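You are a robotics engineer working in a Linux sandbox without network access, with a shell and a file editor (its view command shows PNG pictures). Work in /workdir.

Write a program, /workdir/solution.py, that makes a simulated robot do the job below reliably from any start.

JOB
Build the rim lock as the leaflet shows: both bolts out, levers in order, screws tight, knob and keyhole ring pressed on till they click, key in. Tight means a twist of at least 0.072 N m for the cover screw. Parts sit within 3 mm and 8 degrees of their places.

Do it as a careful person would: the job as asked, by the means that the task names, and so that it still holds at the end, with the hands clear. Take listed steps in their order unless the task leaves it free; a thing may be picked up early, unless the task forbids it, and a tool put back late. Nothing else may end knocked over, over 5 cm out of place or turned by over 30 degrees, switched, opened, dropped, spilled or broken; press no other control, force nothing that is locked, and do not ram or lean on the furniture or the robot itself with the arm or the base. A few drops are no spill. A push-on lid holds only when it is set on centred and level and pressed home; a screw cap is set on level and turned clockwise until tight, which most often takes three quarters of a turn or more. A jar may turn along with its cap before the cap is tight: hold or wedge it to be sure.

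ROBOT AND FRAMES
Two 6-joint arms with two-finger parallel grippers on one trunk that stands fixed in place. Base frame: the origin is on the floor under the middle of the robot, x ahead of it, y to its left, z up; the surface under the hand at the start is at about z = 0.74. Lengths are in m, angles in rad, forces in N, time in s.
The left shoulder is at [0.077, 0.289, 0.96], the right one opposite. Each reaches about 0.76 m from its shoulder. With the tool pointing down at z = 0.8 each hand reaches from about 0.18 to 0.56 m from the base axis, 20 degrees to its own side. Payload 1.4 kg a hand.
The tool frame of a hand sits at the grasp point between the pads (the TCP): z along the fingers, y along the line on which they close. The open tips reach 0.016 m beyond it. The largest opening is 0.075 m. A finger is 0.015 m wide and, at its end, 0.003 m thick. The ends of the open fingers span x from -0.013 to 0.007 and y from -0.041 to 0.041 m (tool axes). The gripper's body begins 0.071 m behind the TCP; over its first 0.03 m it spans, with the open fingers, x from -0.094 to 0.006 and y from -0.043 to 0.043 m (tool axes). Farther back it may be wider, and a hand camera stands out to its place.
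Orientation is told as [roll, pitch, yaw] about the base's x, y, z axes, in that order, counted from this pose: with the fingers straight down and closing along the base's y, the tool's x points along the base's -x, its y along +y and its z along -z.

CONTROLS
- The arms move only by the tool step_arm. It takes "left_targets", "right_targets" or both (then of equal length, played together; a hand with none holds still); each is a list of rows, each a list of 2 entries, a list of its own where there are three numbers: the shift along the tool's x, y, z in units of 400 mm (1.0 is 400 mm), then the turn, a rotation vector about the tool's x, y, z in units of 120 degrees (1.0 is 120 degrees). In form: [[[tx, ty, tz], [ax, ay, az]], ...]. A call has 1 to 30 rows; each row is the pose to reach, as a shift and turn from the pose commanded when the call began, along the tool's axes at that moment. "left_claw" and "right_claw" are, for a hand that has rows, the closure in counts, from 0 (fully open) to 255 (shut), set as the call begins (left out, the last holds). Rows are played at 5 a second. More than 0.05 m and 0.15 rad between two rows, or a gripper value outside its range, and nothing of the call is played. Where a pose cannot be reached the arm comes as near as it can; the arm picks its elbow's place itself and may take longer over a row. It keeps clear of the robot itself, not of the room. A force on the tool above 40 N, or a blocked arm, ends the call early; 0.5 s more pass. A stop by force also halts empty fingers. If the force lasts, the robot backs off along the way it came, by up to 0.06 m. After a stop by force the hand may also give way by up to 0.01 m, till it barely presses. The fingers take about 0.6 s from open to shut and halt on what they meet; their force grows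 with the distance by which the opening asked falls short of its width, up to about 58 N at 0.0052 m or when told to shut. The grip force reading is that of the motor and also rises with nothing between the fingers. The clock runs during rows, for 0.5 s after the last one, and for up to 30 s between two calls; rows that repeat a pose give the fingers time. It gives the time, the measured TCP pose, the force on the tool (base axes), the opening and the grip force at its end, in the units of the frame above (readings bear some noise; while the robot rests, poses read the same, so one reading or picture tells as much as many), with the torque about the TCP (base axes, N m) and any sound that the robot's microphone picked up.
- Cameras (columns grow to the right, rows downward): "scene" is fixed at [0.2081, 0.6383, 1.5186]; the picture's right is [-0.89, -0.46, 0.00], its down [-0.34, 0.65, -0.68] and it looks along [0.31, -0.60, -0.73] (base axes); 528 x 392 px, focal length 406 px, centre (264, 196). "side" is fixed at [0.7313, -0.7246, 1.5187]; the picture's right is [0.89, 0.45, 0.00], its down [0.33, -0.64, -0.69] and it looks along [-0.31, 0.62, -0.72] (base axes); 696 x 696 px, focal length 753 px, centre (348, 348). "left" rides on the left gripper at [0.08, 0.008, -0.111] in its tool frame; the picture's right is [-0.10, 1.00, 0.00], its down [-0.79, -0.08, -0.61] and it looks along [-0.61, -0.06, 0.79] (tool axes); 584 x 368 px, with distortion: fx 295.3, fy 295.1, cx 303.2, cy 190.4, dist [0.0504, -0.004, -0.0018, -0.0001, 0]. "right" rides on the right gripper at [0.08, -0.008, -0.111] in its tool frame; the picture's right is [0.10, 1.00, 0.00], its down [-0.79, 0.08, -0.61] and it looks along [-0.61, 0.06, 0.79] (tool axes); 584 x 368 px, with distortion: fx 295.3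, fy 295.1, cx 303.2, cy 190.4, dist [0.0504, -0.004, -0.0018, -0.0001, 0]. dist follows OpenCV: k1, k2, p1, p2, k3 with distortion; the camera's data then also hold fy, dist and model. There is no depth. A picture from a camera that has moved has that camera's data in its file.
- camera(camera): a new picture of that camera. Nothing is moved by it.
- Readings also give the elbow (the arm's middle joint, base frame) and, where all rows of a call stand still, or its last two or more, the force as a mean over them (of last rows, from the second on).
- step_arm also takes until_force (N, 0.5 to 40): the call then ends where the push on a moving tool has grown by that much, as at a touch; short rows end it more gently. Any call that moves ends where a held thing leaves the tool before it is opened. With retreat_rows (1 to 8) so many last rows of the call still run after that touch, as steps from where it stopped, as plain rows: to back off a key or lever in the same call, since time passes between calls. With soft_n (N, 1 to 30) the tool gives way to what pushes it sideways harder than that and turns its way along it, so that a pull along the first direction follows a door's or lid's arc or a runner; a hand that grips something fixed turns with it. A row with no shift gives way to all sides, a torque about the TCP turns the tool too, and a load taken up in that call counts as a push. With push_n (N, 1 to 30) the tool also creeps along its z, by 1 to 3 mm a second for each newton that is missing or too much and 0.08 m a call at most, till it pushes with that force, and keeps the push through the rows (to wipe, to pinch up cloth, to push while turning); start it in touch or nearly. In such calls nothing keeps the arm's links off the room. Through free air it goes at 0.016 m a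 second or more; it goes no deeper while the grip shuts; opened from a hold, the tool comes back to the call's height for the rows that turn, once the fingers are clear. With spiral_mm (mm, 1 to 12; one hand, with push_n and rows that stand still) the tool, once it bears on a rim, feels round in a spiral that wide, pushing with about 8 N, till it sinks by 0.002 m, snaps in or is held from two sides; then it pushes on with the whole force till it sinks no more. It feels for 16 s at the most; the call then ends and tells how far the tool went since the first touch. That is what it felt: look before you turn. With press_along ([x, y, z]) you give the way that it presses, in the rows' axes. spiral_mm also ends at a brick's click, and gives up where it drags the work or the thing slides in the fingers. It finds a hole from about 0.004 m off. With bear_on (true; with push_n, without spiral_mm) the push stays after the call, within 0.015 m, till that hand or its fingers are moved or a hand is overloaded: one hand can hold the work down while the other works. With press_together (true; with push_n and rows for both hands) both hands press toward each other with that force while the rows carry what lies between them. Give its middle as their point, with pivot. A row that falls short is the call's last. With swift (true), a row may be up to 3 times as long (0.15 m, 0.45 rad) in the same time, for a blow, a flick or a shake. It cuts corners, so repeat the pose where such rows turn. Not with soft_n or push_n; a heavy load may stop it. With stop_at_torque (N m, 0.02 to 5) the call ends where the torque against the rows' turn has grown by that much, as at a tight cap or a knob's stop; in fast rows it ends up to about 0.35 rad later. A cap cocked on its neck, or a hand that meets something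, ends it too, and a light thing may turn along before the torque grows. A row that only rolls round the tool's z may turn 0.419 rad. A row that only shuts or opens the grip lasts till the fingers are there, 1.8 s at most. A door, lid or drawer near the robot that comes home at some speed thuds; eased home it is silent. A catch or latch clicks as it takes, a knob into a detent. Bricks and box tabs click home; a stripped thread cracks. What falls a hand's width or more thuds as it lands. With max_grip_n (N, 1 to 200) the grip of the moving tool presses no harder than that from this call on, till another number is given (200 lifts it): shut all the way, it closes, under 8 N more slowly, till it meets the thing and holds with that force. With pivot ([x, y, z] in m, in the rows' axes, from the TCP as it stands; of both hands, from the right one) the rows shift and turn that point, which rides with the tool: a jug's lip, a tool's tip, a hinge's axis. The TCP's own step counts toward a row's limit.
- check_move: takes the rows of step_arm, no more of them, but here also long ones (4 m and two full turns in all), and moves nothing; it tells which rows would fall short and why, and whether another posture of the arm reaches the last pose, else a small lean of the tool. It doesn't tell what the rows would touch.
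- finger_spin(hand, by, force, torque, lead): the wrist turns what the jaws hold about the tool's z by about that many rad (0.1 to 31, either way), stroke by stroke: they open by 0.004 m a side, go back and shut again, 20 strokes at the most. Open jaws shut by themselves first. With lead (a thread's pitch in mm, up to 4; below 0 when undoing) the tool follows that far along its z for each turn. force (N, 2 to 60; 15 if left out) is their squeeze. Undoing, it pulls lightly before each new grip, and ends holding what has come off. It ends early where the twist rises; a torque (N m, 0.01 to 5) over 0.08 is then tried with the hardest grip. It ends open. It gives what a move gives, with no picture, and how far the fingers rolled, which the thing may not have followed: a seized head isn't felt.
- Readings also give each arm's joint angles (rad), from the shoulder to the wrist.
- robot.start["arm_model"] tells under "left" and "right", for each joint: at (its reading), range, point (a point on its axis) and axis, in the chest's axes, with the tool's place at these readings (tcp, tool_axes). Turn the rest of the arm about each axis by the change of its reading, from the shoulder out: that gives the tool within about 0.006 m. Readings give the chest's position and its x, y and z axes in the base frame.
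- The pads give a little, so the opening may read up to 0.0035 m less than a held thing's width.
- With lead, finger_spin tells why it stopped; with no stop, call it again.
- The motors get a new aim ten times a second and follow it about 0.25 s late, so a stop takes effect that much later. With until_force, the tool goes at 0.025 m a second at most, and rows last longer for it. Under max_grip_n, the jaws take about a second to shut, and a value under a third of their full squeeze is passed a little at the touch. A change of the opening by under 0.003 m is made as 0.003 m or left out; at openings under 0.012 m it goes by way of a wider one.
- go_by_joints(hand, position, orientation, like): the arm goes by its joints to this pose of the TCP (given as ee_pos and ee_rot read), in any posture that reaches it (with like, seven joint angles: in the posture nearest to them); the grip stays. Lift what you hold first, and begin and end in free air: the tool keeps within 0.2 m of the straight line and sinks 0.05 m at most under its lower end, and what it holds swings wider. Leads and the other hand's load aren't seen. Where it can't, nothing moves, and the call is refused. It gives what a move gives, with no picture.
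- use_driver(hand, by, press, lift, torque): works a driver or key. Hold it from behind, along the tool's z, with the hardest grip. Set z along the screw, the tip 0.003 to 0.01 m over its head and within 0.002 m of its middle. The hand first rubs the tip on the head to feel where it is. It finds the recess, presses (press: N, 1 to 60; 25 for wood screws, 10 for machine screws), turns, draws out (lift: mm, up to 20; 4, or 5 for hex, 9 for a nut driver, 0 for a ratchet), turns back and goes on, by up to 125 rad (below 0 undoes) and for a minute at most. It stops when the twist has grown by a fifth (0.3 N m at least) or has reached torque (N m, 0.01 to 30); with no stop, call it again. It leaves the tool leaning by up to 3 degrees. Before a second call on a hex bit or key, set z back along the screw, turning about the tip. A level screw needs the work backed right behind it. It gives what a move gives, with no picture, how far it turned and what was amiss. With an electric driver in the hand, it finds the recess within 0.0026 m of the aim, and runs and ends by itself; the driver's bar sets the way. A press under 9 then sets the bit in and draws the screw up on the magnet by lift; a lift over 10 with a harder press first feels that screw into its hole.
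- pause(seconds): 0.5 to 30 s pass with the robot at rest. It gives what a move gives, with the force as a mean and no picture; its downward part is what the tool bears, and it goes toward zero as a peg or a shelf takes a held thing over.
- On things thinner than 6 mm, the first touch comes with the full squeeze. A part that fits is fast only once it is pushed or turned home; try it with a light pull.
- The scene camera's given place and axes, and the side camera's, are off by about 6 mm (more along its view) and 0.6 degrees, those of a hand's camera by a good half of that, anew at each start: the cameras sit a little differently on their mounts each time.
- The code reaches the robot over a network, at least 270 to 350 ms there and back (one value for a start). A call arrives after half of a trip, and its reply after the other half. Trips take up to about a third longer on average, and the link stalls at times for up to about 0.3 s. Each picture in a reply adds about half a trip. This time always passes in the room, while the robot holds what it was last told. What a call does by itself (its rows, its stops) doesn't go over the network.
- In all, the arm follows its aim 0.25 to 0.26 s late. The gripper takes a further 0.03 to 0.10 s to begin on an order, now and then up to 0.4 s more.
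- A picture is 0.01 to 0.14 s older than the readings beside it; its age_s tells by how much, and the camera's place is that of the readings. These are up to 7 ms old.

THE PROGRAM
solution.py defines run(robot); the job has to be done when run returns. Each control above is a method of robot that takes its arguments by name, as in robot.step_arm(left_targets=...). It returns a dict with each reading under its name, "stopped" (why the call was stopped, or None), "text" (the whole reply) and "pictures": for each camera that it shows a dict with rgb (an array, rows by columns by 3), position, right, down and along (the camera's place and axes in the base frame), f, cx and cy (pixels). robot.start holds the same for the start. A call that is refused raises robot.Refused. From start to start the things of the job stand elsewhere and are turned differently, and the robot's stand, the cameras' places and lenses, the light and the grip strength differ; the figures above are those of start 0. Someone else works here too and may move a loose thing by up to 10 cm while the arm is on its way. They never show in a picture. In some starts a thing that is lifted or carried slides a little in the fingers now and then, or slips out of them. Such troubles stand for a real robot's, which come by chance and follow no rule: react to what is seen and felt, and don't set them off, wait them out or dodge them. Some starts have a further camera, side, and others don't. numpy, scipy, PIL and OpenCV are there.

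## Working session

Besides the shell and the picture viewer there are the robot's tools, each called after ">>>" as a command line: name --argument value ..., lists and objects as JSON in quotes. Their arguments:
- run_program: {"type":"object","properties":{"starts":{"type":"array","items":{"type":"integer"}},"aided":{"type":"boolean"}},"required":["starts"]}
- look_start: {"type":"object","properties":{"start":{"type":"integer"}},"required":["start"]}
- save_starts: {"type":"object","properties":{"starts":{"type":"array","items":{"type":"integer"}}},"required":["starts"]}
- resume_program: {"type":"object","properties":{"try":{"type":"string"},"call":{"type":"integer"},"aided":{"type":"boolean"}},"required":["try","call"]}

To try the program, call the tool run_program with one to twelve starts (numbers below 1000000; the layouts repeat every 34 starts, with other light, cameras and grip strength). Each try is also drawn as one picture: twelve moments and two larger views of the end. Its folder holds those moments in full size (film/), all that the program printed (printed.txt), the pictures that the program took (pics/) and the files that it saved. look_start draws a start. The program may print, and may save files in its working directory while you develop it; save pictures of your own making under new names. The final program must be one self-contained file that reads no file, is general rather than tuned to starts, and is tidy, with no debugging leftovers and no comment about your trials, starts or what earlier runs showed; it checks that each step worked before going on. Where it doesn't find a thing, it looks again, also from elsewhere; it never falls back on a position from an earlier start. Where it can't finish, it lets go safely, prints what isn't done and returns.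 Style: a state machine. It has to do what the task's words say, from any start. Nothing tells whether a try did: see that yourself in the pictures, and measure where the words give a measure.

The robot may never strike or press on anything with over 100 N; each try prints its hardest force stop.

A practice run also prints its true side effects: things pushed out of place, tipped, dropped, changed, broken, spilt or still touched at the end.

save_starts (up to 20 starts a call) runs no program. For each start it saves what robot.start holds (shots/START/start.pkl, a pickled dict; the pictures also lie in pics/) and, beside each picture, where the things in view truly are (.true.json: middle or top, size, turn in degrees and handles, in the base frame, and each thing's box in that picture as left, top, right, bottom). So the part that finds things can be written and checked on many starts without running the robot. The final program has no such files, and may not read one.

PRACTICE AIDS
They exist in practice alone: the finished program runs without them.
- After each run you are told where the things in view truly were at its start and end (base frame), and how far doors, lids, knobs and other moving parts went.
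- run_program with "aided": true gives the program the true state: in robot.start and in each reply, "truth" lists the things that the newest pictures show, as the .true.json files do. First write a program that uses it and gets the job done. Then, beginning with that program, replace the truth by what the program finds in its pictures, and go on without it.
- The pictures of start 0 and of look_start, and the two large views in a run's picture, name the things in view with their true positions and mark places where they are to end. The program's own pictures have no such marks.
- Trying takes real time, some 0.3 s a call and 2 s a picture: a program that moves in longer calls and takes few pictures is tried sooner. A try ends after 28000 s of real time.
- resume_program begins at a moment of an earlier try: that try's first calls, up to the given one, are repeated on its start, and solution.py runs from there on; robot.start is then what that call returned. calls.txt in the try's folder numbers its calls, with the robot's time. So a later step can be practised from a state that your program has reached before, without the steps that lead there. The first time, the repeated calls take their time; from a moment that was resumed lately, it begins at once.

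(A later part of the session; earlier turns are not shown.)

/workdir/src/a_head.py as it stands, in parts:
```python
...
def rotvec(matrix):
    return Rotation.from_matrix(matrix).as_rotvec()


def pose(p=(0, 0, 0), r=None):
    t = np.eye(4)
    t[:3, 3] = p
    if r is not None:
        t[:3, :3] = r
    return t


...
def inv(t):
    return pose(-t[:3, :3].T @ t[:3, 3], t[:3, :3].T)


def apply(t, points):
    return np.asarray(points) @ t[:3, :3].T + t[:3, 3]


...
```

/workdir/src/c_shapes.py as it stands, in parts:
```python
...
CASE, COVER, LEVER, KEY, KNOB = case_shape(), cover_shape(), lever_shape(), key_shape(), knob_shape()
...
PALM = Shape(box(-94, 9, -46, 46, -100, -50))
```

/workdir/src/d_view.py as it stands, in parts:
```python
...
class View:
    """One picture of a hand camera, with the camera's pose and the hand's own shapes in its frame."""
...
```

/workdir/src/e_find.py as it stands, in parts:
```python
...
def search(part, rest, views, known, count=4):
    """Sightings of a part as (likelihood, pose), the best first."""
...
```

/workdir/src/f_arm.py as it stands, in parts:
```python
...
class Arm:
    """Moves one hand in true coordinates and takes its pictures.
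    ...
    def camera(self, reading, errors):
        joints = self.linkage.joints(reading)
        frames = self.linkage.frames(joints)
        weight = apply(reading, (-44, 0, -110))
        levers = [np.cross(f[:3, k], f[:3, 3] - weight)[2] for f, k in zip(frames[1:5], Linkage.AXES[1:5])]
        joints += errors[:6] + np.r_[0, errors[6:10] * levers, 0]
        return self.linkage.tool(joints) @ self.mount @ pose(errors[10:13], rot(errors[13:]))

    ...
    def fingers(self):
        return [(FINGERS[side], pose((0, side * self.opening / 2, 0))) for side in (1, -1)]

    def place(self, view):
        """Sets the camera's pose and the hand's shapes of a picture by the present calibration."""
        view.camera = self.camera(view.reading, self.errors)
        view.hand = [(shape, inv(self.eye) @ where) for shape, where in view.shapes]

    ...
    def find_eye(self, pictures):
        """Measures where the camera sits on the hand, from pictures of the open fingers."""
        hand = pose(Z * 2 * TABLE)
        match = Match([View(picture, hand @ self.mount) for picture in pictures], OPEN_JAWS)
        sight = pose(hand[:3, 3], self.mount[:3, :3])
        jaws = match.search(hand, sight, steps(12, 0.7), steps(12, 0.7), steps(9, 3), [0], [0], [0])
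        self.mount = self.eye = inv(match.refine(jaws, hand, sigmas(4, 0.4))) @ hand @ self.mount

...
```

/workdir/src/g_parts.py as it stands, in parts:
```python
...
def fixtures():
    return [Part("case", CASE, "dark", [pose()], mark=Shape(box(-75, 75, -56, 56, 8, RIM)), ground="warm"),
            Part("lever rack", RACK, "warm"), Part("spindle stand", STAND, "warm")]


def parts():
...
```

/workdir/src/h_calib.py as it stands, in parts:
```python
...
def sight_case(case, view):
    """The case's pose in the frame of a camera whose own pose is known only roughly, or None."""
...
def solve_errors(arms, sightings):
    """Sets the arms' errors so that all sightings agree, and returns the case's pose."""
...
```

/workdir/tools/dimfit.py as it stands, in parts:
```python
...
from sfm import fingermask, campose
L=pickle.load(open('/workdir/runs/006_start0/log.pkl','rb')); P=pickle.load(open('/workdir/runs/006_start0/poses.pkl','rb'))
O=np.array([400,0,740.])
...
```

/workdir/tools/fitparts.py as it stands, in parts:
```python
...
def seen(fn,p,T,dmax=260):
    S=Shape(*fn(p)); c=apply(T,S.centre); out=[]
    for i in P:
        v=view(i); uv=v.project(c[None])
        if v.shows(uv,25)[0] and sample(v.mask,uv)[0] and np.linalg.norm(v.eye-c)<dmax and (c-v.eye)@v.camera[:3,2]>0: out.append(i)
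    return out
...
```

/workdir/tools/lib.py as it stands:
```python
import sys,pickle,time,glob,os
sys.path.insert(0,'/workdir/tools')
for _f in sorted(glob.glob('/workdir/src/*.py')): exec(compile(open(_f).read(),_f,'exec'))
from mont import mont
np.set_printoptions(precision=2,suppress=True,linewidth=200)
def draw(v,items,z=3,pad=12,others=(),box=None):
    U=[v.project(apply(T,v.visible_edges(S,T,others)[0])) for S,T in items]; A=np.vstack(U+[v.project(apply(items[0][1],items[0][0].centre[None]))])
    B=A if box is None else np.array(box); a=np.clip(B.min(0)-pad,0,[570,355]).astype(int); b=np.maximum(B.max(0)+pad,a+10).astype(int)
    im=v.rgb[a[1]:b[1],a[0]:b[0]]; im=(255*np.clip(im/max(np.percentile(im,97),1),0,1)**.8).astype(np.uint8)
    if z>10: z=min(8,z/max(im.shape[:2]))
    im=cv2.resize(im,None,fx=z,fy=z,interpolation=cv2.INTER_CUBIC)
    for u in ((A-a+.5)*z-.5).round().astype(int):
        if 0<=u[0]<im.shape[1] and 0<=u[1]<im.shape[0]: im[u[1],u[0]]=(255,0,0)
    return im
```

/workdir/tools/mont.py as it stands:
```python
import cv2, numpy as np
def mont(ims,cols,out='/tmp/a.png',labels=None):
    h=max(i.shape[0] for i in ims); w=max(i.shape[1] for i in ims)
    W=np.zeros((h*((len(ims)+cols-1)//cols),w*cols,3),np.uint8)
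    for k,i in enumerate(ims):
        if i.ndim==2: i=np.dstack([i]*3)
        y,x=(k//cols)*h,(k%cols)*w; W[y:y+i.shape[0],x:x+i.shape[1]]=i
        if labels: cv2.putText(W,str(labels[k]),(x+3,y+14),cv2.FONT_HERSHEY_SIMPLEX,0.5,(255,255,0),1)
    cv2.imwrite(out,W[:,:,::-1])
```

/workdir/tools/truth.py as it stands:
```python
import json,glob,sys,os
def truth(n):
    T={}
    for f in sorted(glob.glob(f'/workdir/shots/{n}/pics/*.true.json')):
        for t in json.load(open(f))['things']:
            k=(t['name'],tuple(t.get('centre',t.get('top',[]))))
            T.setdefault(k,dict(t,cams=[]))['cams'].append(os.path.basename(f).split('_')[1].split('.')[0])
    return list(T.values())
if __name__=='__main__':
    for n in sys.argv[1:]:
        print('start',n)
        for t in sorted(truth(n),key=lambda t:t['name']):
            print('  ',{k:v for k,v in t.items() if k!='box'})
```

View /tmp/a.png

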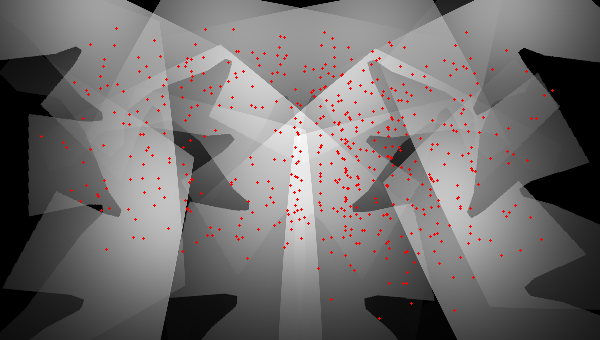

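>>> run_program --starts '[0,12,15,22]'

```text
start 0: the program ran to its end; ended at 230 s after 93 calls; force stops 0; side effects: none; picture: runs/012_start0/film.png
truly, at the start (base frame, m): brass deadbolt middle [0.624, -0.116, 0.749], turned -144.0 degrees; red lock lever middle [0.497, 0.041, 0.755], turned -92.0 degrees; yellow lock lever middle [0.324, 0.048, 0.755], turned -92.0 degrees; green lock lever middle [0.555, 0.039, 0.755], turned -92.0 degrees; blue lock lever middle [0.44, 0.043, 0.755], turned -92.0 degrees; white lock lever middle [0.382, 0.046, 0.755], turned -92.0 degrees; bevelled brass bolt middle [0.292, -0.218, 0.748], turned -72.0 degrees; latch spring middle [0.378, -0.342, 0.746], turned 1.0 degrees; brass follower middle [0.33, -0.427, 0.749], turned -38.0 degrees; black lock cover middle [0.51, -0.391, 0.761], turned -26.0 degrees; square spindle middle [0.667, 0.173, 0.771], turned -72.0 degrees; brass knob rose middle [0.629, 0.359, 0.744], turned -6.0 degrees; long bit key middle [0.508, 0.262, 0.743], turned -180.0 degrees; cover screw middle [0.283, 0.326, 0.744], turned 142.0 degrees; cover screw middle [0.345, -0.135, 0.743], turned 165.0 degrees; white china knob middle [0.519, 0.356, 0.764], turned -110.0 degrees
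truly, at the end (base frame, m): brass deadbolt middle [0.624, -0.116, 0.749], turned -144.0 degrees; red lock lever middle [0.497, 0.041, 0.755], turned -92.0 degrees; yellow lock lever middle [0.324, 0.048, 0.755], turned -92.0 degrees; green lock lever middle [0.555, 0.039, 0.755], turned -92.0 degrees; blue lock lever middle [0.44, 0.043, 0.755], turned -92.0 degrees; white lock lever middle [0.382, 0.046, 0.755], turned -92.0 degrees; bevelled brass bolt middle [0.292, -0.218, 0.748], turned -72.0 degrees; latch spring middle [0.378, -0.342, 0.746], turned 1.0 degrees; brass follower middle [0.33, -0.427, 0.749], turned -38.0 degrees; black lock cover middle [0.51, -0.391, 0.761], turned -26.0 degrees; square spindle middle [0.667, 0.173, 0.771], turned -72.0 degrees; brass knob rose middle [0.629, 0.359, 0.744], turned -6.0 degrees; long bit key middle [0.508, 0.262, 0.743], turned -180.0 degrees; cover screw middle [0.283, 0.326, 0.744], turned 142.0 degrees; cover screw middle [0.345, -0.135, 0.743], turned 165.0 degrees; white china knob middle [0.519, 0.356, 0.764], turned -110.0 degrees
survey sightings 3
15 [ 464.99026791 -153.04314791  740.        ] 90.07099335604849

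start 12: the program ran to its end; ended at 209 s after 90 calls; force stops 0; side effects: none; picture: runs/012_start12/film.png
truly, at the start (base frame, m): brass deadbolt middle [0.33, -0.192, 0.749], turned -112.0 degrees; red lock lever middle [0.578, -0.023, 0.755], turned -94.0 degrees; yellow lock lever middle [0.404, -0.012, 0.755], turned -94.0 degrees; green lock lever middle [0.636, -0.026, 0.755], turned -94.0 degrees; blue lock lever middle [0.52, -0.019, 0.755], turned -94.0 degrees; white lock lever middle [0.462, -0.016, 0.755], turned -94.0 degrees; bevelled brass bolt middle [0.399, -0.341, 0.748], turned 92.0 degrees; latch spring middle [0.479, -0.314, 0.746], turned 95.0 degrees; brass follower middle [0.448, -0.42, 0.749], turned -170.0 degrees; black lock cover middle [0.538, -0.406, 0.757], turned -89.0 degrees; square spindle middle [0.653, 0.149, 0.771], turned -102.0 degrees; brass knob rose middle [0.62, -0.185, 0.744], turned 6.0 degrees; long bit key middle [0.655, 0.063, 0.743], turned 95.0 degrees; cover screw middle [0.437, 0.106, 0.744], turned 121.0 degrees; cover screw middle [0.35, 0.053, 0.744], turned -65.0 degrees; white china knob middle [0.545, 0.316, 0.764], turned -58.0 degrees
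truly, at the end (base frame, m): brass deadbolt middle [0.33, -0.192, 0.749], turned -112.0 degrees; red lock lever middle [0.578, -0.023, 0.755], turned -94.0 degrees; yellow lock lever middle [0.404, -0.012, 0.755], turned -94.0 degrees; green lock lever middle [0.636, -0.026, 0.755], turned -94.0 degrees; blue lock lever middle [0.52, -0.019, 0.755], turned -94.0 degrees; white lock lever middle [0.462, -0.016, 0.755], turned -94.0 degrees; bevelled brass bolt middle [0.399, -0.341, 0.748], turned 92.0 degrees; latch spring middle [0.479, -0.314, 0.746], turned 95.0 degrees; brass follower middle [0.448, -0.42, 0.749], turned -170.0 degrees; black lock cover middle [0.538, -0.406, 0.757], turned -89.0 degrees; square spindle middle [0.653, 0.149, 0.771], turned -102.0 degrees; brass knob rose middle [0.62, -0.185, 0.744], turned 6.0 degrees; long bit key middle [0.655, 0.063, 0.743], turned 95.0 degrees; white china knob middle [0.545, 0.316, 0.764], turned -58.0 degrees; brass keyhole ring middle [0.416, -0.209, 0.744], turned -70.0 degrees; rim lock body middle [0.515, -0.2, 0.762], turned -90.0 degrees
survey sightings 2
15 [ 511.90515282 -197.41995631  740.        ] 90.6172825049727

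start 15: the program ran to its end; ended at 243 s after 93 calls; force stops 0; side effects: none; picture: runs/012_start15/film.png
truly, at the start (base frame, m): brass deadbolt middle [0.296, -0.129, 0.749], turned -112.0 degrees; red lock lever middle [0.49, 0.093, 0.755], turned -91.0 degrees; yellow lock lever middle [0.316, 0.097, 0.755], turned -91.0 degrees; green lock lever middle [0.548, 0.092, 0.755], turned -91.0 degrees; blue lock lever middle [0.432, 0.094, 0.755], turned -91.0 degrees; white lock lever middle [0.374, 0.095, 0.755], turned -91.0 degrees; bevelled brass bolt middle [0.293, -0.321, 0.748], turned 96.0 degrees; latch spring middle [0.302, -0.215, 0.746], turned 168.0 degrees; brass follower middle [0.261, -0.028, 0.749], turned 109.0 degrees; black lock cover middle [0.507, -0.284, 0.76], turned 169.0 degrees; square spindle middle [0.528, 0.261, 0.771], turned -89.0 degrees; brass knob rose middle [0.288, 0.385, 0.744], turned 173.0 degrees; long bit key middle [0.656, 0.237, 0.743], turned 66.0 degrees; cover screw middle [0.398, 0.288, 0.744], turned 31.0 degrees; cover screw middle [0.575, -0.096, 0.744], turned 25.0 degrees; white china knob middle [0.575, 0.418, 0.764], turned -112.0 degrees
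truly, at the end (base frame, m): brass deadbolt middle [0.296, -0.129, 0.749], turned -112.0 degrees; red lock lever middle [0.49, 0.093, 0.755], turned -91.0 degrees; yellow lock lever middle [0.316, 0.097, 0.755], turned -91.0 degrees; green lock lever middle [0.548, 0.092, 0.755], turned -91.0 degrees; blue lock lever middle [0.432, 0.094, 0.755], turned -91.0 degrees; white lock lever middle [0.374, 0.095, 0.755], turned -91.0 degrees; bevelled brass bolt middle [0.293, -0.321, 0.748], turned 96.0 degrees; latch spring middle [0.302, -0.215, 0.746], turned 168.0 degrees; brass follower middle [0.261, -0.028, 0.749], turned 109.0 degrees; black lock cover middle [0.507, -0.284, 0.76], turned 169.0 degrees; square spindle middle [0.528, 0.261, 0.771], turned -89.0 degrees; brass knob rose middle [0.288, 0.385, 0.744], turned 173.0 degrees; long bit key middle [0.656, 0.237, 0.743], turned 66.0 degrees; cover screw middle [0.398, 0.288, 0.744], turned 31.0 degrees; cover screw middle [0.575, -0.096, 0.744], turned 25.0 degrees; white china knob middle [0.575, 0.418, 0.764], turned -112.0 degrees
survey sightings 5
18 [ 408.37126306 -104.18323234  740.        ] 89.11493379793887

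start 22: the program ran to its end; ended at 236 s after 92 calls; force stops 0; side effects: none; picture: runs/012_start22/film.png
truly, at the start (base frame, m): brass deadbolt middle [0.33, 0.027, 0.749], turned -84.0 degrees; red lock lever middle [0.578, 0.113, 0.755], turned -90.0 degrees; yellow lock lever middle [0.404, 0.112, 0.755], turned -90.0 degrees; green lock lever middle [0.636, 0.113, 0.755], turned -90.0 degrees; blue lock lever middle [0.52, 0.113, 0.755], turned -90.0 degrees; white lock lever middle [0.462, 0.113, 0.755], turned -90.0 degrees; bevelled brass bolt middle [0.304, -0.128, 0.748], turned -56.0 degrees; latch spring middle [0.605, -0.18, 0.746], turned 14.0 degrees; brass follower middle [0.305, -0.301, 0.749], turned 107.0 degrees; black lock cover middle [0.475, -0.262, 0.756], turned 159.0 degrees; square spindle middle [0.567, 0.321, 0.771], turned -90.0 degrees; brass knob rose middle [0.387, 0.463, 0.744], turned 141.0 degrees; long bit key middle [0.34, 0.223, 0.743], turned -136.0 degrees; cover screw middle [0.513, 0.266, 0.744], turned -122.0 degrees; cover screw middle [0.485, 0.202, 0.744], turned -160.0 degrees; white china knob middle [0.705, 0.346, 0.764], turned 148.0 degrees
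truly, at the end (base frame, m): brass deadbolt middle [0.33, 0.027, 0.749], turned -84.0 degrees; red lock lever middle [0.578, 0.113, 0.755], turned -90.0 degrees; yellow lock lever middle [0.404, 0.112, 0.755], turned -90.0 degrees; green lock lever middle [0.636, 0.113, 0.755], turned -90.0 degrees; blue lock lever middle [0.52, 0.113, 0.755], turned -90.0 degrees; white lock lever middle [0.462, 0.113, 0.755], turned -90.0 degrees; bevelled brass bolt middle [0.304, -0.128, 0.748], turned -56.0 degrees; latch spring middle [0.605, -0.18, 0.746], turned 14.0 degrees; brass follower middle [0.305, -0.301, 0.749], turned 107.0 degrees; black lock cover middle [0.475, -0.262, 0.756], turned 159.0 degrees; square spindle middle [0.567, 0.321, 0.771], turned -90.0 degrees; brass knob rose middle [0.387, 0.463, 0.744], turned 141.0 degrees; long bit key middle [0.34, 0.223, 0.743], turned -136.0 degrees; cover screw middle [0.513, 0.266, 0.744], turned -122.0 degrees; cover screw middle [0.485, 0.202, 0.744], turned -160.0 degrees; white china knob middle [0.705, 0.346, 0.764], turned 148.0 degrees
survey sightings 3
16 [469.64048133 -41.23748371 740.        ] 90.8264551330898
```

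```bash
cd /workdir; ls -la --time-style=full-iso runs | tail -4
```

```text
drwxr-xr-x  4 agent agent 4096 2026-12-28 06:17:49.957876718 +0000 012_start0
drwxr-xr-x  4 agent agent 4096 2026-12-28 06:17:30.537875790 +0000 012_start12
drwxr-xr-x  4 agent agent 4096 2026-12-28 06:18:10.061877679 +0000 012_start15
drwxr-xr-x  4 agent agent 4096 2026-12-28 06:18:02.377877312 +0000 012_start22
```

```bash
cd /workdir && cat > tools/offline.py <<'E'
from lib import *
from truth import truth
class R: pass
NAMES={'deadbolt':'brass deadbolt','latch':'bevelled brass bolt','follower':'brass follower','spring':'latch spring','cover':'black lock cover','first screw':'cover screw','second screw':'cover screw','spindle':'square spindle','rose':'brass knob rose','keyhole ring':'brass keyhole ring','knob':'white china knob','key':'long bit key'}
def true_of(n,part):
    nm=NAMES.get(part.name,part.name.replace(' lever',' lock lever'))
    return [np.array(t['centre'])*1000 for t in truth(n%34) if t['name']==nm]
def load(path,cache=True):
    S,L=pickle.load(open(path+'/log.pkl','rb')); r=R(); r.start=S
    A={s:Arm(r,s) for s in('right','left')}; V=[]
    for s,a in A.items(): a.find_eye([l[1] for l in L if l[0]==s][:4])
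    for s,p,rd in L:
        v=View(p); v.arm,v.reading,v.shapes=A[s],rd,[*A[s].fingers(),(PALM,pose())]; A[s].place(v); V.append(v)
    case=fixtures()[0]; f=path+'/seen.pkl'
    if cache and os.path.exists(f): seen=pickle.load(open(f,'rb'))
    else: seen=[sight_case(case,v) for v in V]; pickle.dump(seen,open(f,'wb'))
    sights=[(v,s) for v,s in zip(V,seen) if s is not None]
    case.where=solve_errors(list(A.values()),sights)
    for v in V: v.arm.place(v)
    return A,V,case,sights
E
cat > /tmp/t.py <<'E'
import sys; sys.path.insert(0,'/workdir/tools')
from offline import *
for n in (0,12,15,22):
    t=time.time(); A,V,case,sights=load(f'runs/012_start{n}')
    print('start',n,round(time.time()-t),'s',[V.index(v) for v,s in sights])
    for s,a in A.items():
        print(' ',s,np.degrees(a.errors[:6]),a.errors[6:10]/Arm.ERROR_DOUBT[6:10],a.errors[10:13],np.degrees(a.errors[13:]))
        D=np.array([np.r_[(d:=inv(case.where)@v.camera@seen)[:3,3],np.degrees(rotvec(d[:3,:3]))] for v,seen in sights if v.arm is a]); print('    rms',np.sqrt((D**2).mean(0)),'max',np.abs(D).max(0))
E
python /tmp/t.py
```

```text
start 0 35 s [0, 2, 7, 13, 14, 15, 16, 18, 19, 20, 21, 22, 23, 24, 25]
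  right [-0.2   0.04 -1.41  0.33 -0.73  3.3 ] [ 0.48  0.71  0.97 -0.33] [-0.05 -0.85 -0.1 ] [ 0.05  0.13 -0.14]
    rms [0.3  0.36 0.57 0.44 0.3  0.13] max [0.53 0.58 0.83 0.65 0.73 0.28]
  left [ 0.74 -0.38  0.27 -0.83 -2.16  1.02] [0.44 0.15 0.36 0.51] [-0.13 -0.3  -0.48] [ 0.05 -0.03 -0.07]
    rms [0.46 0.64 0.51 0.56 0.56 0.13] max [0.72 1.59 1.03 0.95 0.98 0.18]
start 12 36 s [2, 7, 12, 13, 14, 15, 16, 17, 19, 20, 21, 22, 23, 24]
  right [ 0.76 -0.63 -0.31  0.64 -0.68  3.66] [0.53 0.02 0.91 0.3 ] [ 0.62  0.34 -1.79] [ 0.03 -0.2  -0.61]
    rms [0.62 0.48 0.62 0.35 0.22 0.15] max [1.06 0.98 1.06 0.68 0.42 0.2 ]
  left [ 0.56  0.64 -0.32  1.13 -0.05 -0.61] [-0.01 -0.02  0.63  0.15] [ 0.22 -0.41 -0.04] [ 0.2  -0.01 -0.04]
    rms [1.1  0.47 0.79 0.63 0.33 0.19] max [1.87 0.76 1.25 0.8  0.44 0.33]
start 15 37 s [0, 1, 2, 3, 7, 12, 13, 14, 15, 16, 19, 20, 21, 22, 23, 24, 25]
  right [-0.85 -0.31 -0.24  1.49 -0.11 -0.49] [0.75 0.4  0.31 0.39] [0.64 0.63 0.74] [ 0.06  0.   -0.17]
    rms [0.64 0.58 1.24 1.14 0.45 0.21] max [1.2  0.79 2.   2.27 0.76 0.41]
  left [ 0.22 -0.79 -0.2   1.44 -0.82  2.34] [0.62 0.12 0.66 0.72] [-1.12  0.74 -0.9 ] [0.33 0.43 0.49]
    rms [1.08 1.18 0.4  0.36 0.22 0.14] max [2.94 3.26 0.66 0.55 0.41 0.3 ]
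start 22 37 s [0, 2, 8, 12, 13, 14, 15, 17, 18, 19, 20, 21, 22, 23, 24, 25]
  right [ 0.59 -0.91 -0.27 -1.91  0.57 -1.99] [ 0.86  0.01  0.57 -0.1 ] [ 0.11 -1.26  0.5 ] [ 0.04 -0.06  0.09]
    rms [0.47 0.42 0.58 0.41 0.3  0.09] max [1.14 0.7  1.42 0.8  0.51 0.15]
  left [ 2.15 -0.62 -0.12  0.61 -1.07 -2.58] [ 0.88  0.22  0.75 -0.53] [-0.7  -0.63 -0.85] [-0.02 -0.11  0.32]
    rms [0.32 0.18 0.41 0.66 0.73 0.11] max [0.48 0.34 0.91 1.26 0.98 0.25]
```

```bash
cd /workdir && cat > /tmp/t.py <<'E'
import sys; sys.path.insert(0,'/workdir/tools')
from offline import *
for n in map(int,sys.argv[1:]):
    A,V,case,sights=load(f'runs/012_start{n}')
    print('start',n)
    known=[(CASE,case.where)]
    P={p.name:p for p in fixtures()+parts()}
    order=[k for k in P if 'lever' in k and k!='lever rack']+['lever rack','cover','spindle stand','deadbolt','latch','rose','knob','follower','keyhole ring','key','spring','first screw','second screw']
    for nm in order:
        p=P[nm]; t=time.time(); s=search(p,p.rests[0],V,known,6 if p.cue=='tint' else 3)
        if not s: print('  ',nm,'none'); continue
        p.where=s[0][1]; c=apply(p.where,p.shape.centre); T=true_of(n,p)
        err=min((c-x for x in T),key=np.linalg.norm) if T else c
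        oth=[x for x in s if np.linalg.norm(apply(x[1],p.shape.centre)-c)>15]; fl=[x for x in s[1:] if np.linalg.norm(apply(x[1],p.shape.centre)-c)<=15]
        print('   %-14s'%nm,err.round(1),'score %.2f suit %.2f'%s[0][2:],'| flip %.2f'%fl[0][2] if fl else '','| next %.2f %.2f'%oth[0][2:] if oth else '','%.0fs'%(time.time()-t))
        known.append((p.shape,p.where))
E
python /tmp/t.py 0 12 > /tmp/o1 & python /tmp/t.py 15 22 > /tmp/o2; wait; cat /tmp/o1 /tmp/o2
```

```text
Still running in the background as job /tmp/bash_jobs.1000/fe8ea14e5e7d (pid 3060).
```

```bash
cat /tmp/o1 /tmp/o2; top -b -n1 | head -12; nproc; env | grep -i thread
```

```text
start 0
   red lever      [ 0.4 -1.1  1.1] score 0.66 suit 0.61 | flip 0.66 | next 0.19 0.61 3s
   yellow lever   [-1.3 -2.8  2.9] score 0.53 suit 0.68 | flip 0.53 | next 0.21 0.65 2s
   green lever    [ 0.3 -1.8 -0.7] score 0.58 suit 0.75 | flip 0.58 | next 0.66 0.35 2s
   blue lever     [-0.4 -1.2  1.7] score 0.65 suit 0.80 | flip 0.65 | next 0.66 0.35 2s
   white lever    [-0.1 -2.9 -0.7] score 0.59 suit 0.62 | flip 0.52 | next 0.21 0.62 2s
   lever rack     [439.4  40.5 746.8] score 0.61 suit 0.71 | flip 0.31 | next 0.11 0.31 3s
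   cover          [-2.2 -4.9  1.6] score 0.46 suit 0.66 | flip 0.31 | next 0.38 0.35 377s
   spindle stand  [658.9 189.9 751.4] score 0.47 suit 0.78 | flip 0.30 | next 0.19 0.35 3s
   deadbolt       [ 0.8 -2.6 -2.1] score 0.62 suit 0.68 | flip 0.30 | next 0.20 0.50 3s
   latch          [-0.3 -3.4  1.5] score 0.48 suit 0.75 | flip 0.29 | next 0.39 0.33 2s
   rose           [-1.9 -2.9 -0.7] score 0.62 suit 0.82   1s
   knob           [ 0.2 -1.3  0. ] score 0.35 suit 0.68  | next 0.17 0.32 1s
   follower       [-0.4 -3.8  3.3] score 0.54 suit 0.44 | flip 0.17 | next 0.29 0.36 1s
   keyhole ring   [ 322.4 -362.6  747. ] score 0.61 suit 0.47   1s
   key            [ 0.1 -3.5  2. ] score 0.38 suit 0.71 | flip 0.17 | next 0.24 0.33 2s
   spring         [-0.2 -3.9  1.3] score 0.29 suit 0.53 | flip 0.29 | next 0.35 0.38 2s
   first screw    [-1.8 -3.6  0.8] score 0.23 suit 0.53 | flip 0.16 | next 0.22 0.46 2s
   second screw   [ 0.3 -3.6  0.5] score 0.22 suit 0.46 | flip 0.16 | next 0.21 0.46 2s
start 12
   red lever      [-5.8  2.6  0. ] score 0.57 suit 0.86 | flip 0.57 | next 0.17 0.86 3s
   yellow lever   [-4.2  1.8  1.2] score 0.66 suit 0.69 | flip 0.59 | next 0.21 0.69 1s
   green lever    [-5.6  2.7 -0.3] score 0.48 suit 0.82 | flip 0.48 | next 0.15 0.82 1s
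   blue lever     [-2.9  2.8 -1.3] score 0.54 suit 0.78 | flip 0.56 | next 0.20 0.78 1s
   white lever    [ 271.7 -406.6   -4.6] score 0.27 suit 0.38  | next 0.27 0.37 1s
   lever rack     [515.5 -17.3 747.2] score 0.49 suit 0.71 | flip 0.27  2s
   cover          [-0.9  1.2 -1. ] score 0.51 suit 0.49 | flip 0.34  151s
   spindle stand  [651.1 172.8 750.7] score 0.64 suit 0.82 | flip 0.32 | next 0.21 0.34 3s
   deadbolt       [-3.6 -0.   1.2] score 0.64 suit 0.79 | flip 0.21 | next 0.23 0.55 3s
   latch          [-2.3  0.   1.2] score 0.64 suit 0.76 | flip 0.32 | next 0.42 0.52 3s
   rose           [-2.5  3.6 -1.8] score 0.72 suit 0.83   1s
   knob           [-6.2  5.2  0.1] score 0.46 suit 0.30   1s
   follower       [-1.   1.3  1.1] score 0.65 suit 0.64 | flip 0.20 | next 0.26 0.43 2s
   keyhole ring   [ 413.  -208.3  744.5] score 0.63 suit 0.65   1s
   key            [-6.9  4.9  0.9] score 0.48 suit 0.63 | flip 0.18 | next 0.18 0.34 4s
   spring         [-2.1  1.  -0.6] score 0.31 suit 0.54 | flip 0.31 | next 0.20 0.49 3s
   first screw    [-4.8  1.6 -0.5] score 0.32 suit 0.58 | flip 0.27 | next 0.26 0.62 3s
   second screw   [-4.7  1.6  0.3] score 0.26 suit 0.62 | flip 0.22 | next 0.12 0.49 2s
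start 15
   red lever      [-5.6 -0.8  1.1] score 0.44 suit 0.66 | flip 0.36 | next 0.18 0.66 3s
   yellow lever   [-5.4 -1.5 -1.3] score 0.64 suit 0.58  | next 0.24 0.56 1s
   green lever    [-4.4 -8.8  0.3] score 0.32 suit 0.70 | flip 0.29 | next 0.46 0.35 2s
   blue lever     [-4.  -2.5 -2.3] score 0.63 suit 0.73 | flip 0.46 | next 0.46 0.35 2s
   white lever    [416.3 324.7   0.5] score 0.31 suit 0.46  | next 0.27 0.46 1s
   lever rack     [423.8  90.3 746.9] score 0.39 suit 0.67 | flip 0.16  3s
   cover          [-8.7 -5.2 -4.3] score 0.48 suit 0.61 | flip 0.30 | next 0.49 0.35 380s
   spindle stand  [520.5 277.8 749.6] score 0.61 suit 0.77 | flip 0.48 | next 0.29 0.30 2s
   deadbolt       [-6.8 -1.9  2.3] score 0.61 suit 0.58 | flip 0.28 | next 0.23 0.53 2s
   latch          [-9.7 -1.5  0.5] score 0.64 suit 0.74 | flip 0.43 | next 0.40 0.43 2s
   rose           [-6.2 -3.1  0.6] score 0.51 suit 0.78   1s
   knob           [-5.4 -1.8 -0. ] score 0.51 suit 0.60  | next 0.13 0.32 1s
   follower       [-6.  -0.7 -0.3] score 0.69 suit 0.65 | flip 0.29 | next 0.27 0.45 1s
   keyhole ring   [ 245.8 -462.1  744.6] score 0.57 suit 0.70   1s
   key            [-4.5 -1.5 -3.7] score 0.45 suit 0.64 | flip 0.23 | next 0.33 0.45 3s
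   spring         [ 341.7 -102.2   -0.1] score 0.26 suit 0.58 | flip 0.26 | next 0.23 0.60 2s
   first screw    [-8.1 -7.  -1. ] score 0.33 suit 0.72 | flip 0.24 | next 0.31 0.65 2s
   second screw   [  -8.9 -361.9    1.3] score 0.31 suit 0.65 | flip 0.29 | next 0.29 0.65 2s
start 22
   red lever      [0.9 7.5 3.2] score 0.42 suit 0.80 | flip 0.41 | next 0.17 0.80 3s
   yellow lever   [ 2.7  8.8 -1.7] score 0.70 suit 0.63  | next 0.22 0.60 2s
   green lever    [ 0.2 10.1  1.4] score 0.38 suit 0.74 | flip 0.37 | next 0.47 0.35 1s
   blue lever     [2.3 7.9 2.6] score 0.46 suit 0.78 | flip 0.44 | next 0.47 0.35 2s
   white lever    [61.2  8.3  1.5] score 0.47 suit 0.35  | next 0.17 0.35 2s
   lever rack     [522.3 126.2 745.5] score 0.50 suit 0.63 | flip 0.21  3s
   cover          [ -4.8 176.5  -4.2] score 0.48 suit 0.35 | flip 0.44 | next 0.40 0.34 187s
   spindle stand  [559.6 354.8 747.2] score 0.64 suit 0.82 | flip 0.52 | next 0.41 0.30 2s
   deadbolt       [4.2 7.4 2.1] score 0.69 suit 0.63 | flip 0.30 | next 0.29 0.38 2s
   latch          [5.2 6.3 0.7] score 0.58 suit 0.70 | flip 0.34 | next 0.42 0.48 2s
   rose           [-6.7 11.6 -0.2] score 0.53 suit 0.56  | next 0.28 0.31 1s
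   knob           [-10.   14.8  -0.3] score 0.60 suit 0.59  | next 0.07 0.32 1s
   follower       [ 8.7  5.6 -1.9] score 0.65 suit 0.62 | flip 0.18 | next 0.29 0.50 1s
   keyhole ring   [ 478.9 -370.8  744.7] score 0.63 suit 0.77   1s
   key            [1.  3.1 4.1] score 0.40 suit 0.43 | flip 0.20 | next 0.36 0.47 2s
   spring         [ 6.4 10.  -0.6] score 0.38 suit 0.77 | flip 0.38 | next 0.29 0.52 1s
   first screw    [  56.7 -676.3    1. ] score 0.28 suit 0.63 | flip 0.27 | next 0.29 0.58 1s
   second screw   [  38.2 -673.2    2. ] score 0.29 suit 0.60 | flip 0.25 | next 0.26 0.60 1s
top - 06:31:44 up  1:30,  0 users,  load average: 4.20, 4.84, 3.01
Tasks: 80 total, 1 running, 79 sleep, 0 d-sleep, 0 stopped, 0 zombie
%Cpu(s):  2.4 us,  0.0 sy,  0.0 ni, 97.6 id,  0.0 wa,  0.0 hi,  0.0 si,  0.0 st 
MiB Mem :   3984.7 total,   3630.3 free,    337.3 used,    237.2 buff/cache     
MiB Swap:      0.0 total,      0.0 free,      0.0 used.   3647.5 avail Mem 

  PID USER      PR  NI    VIRT    RES    SHR S  %CPU  %MEM     TIME+ COMMAND
    1 root      10 -10   65068  13016   9956 S   0.0   0.3   0:15.43 process_a+
    2 root      20   0       0      0      0 S   0.0   0.0   0:00.00 kthreadd
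    3 root      20   0       0      0      0 S   0.0   0.0   0:00.00 pool_work+
    4 root       0 -20       0      0      0 I   0.0   0.0   0:00.00 kworker/R+
    5 root       0 -20       0      0      0 I   0.0   0.0   0:00.00 kworker/R+
2
```

```bash
cd /workdir && cat > /tmp/t.py <<'E'
import sys; sys.path.insert(0,'/workdir/tools')
from offline import *
ims=[]
for n,idx in ((12,(9,10,11)),(15,(0,2,5)),(22,(2,4,5))):
    S,L=pickle.load(open(f'runs/012_start{n}/log.pkl','rb'))
    ims+=[L[i][1]['rgb'][:270] for i in idx]
mont([cv2.resize(i,None,fx=.9,fy=.9,interpolation=cv2.INTER_AREA) for i in ims],3)
E
python /tmp/t.py
```

```text
(no output)
```

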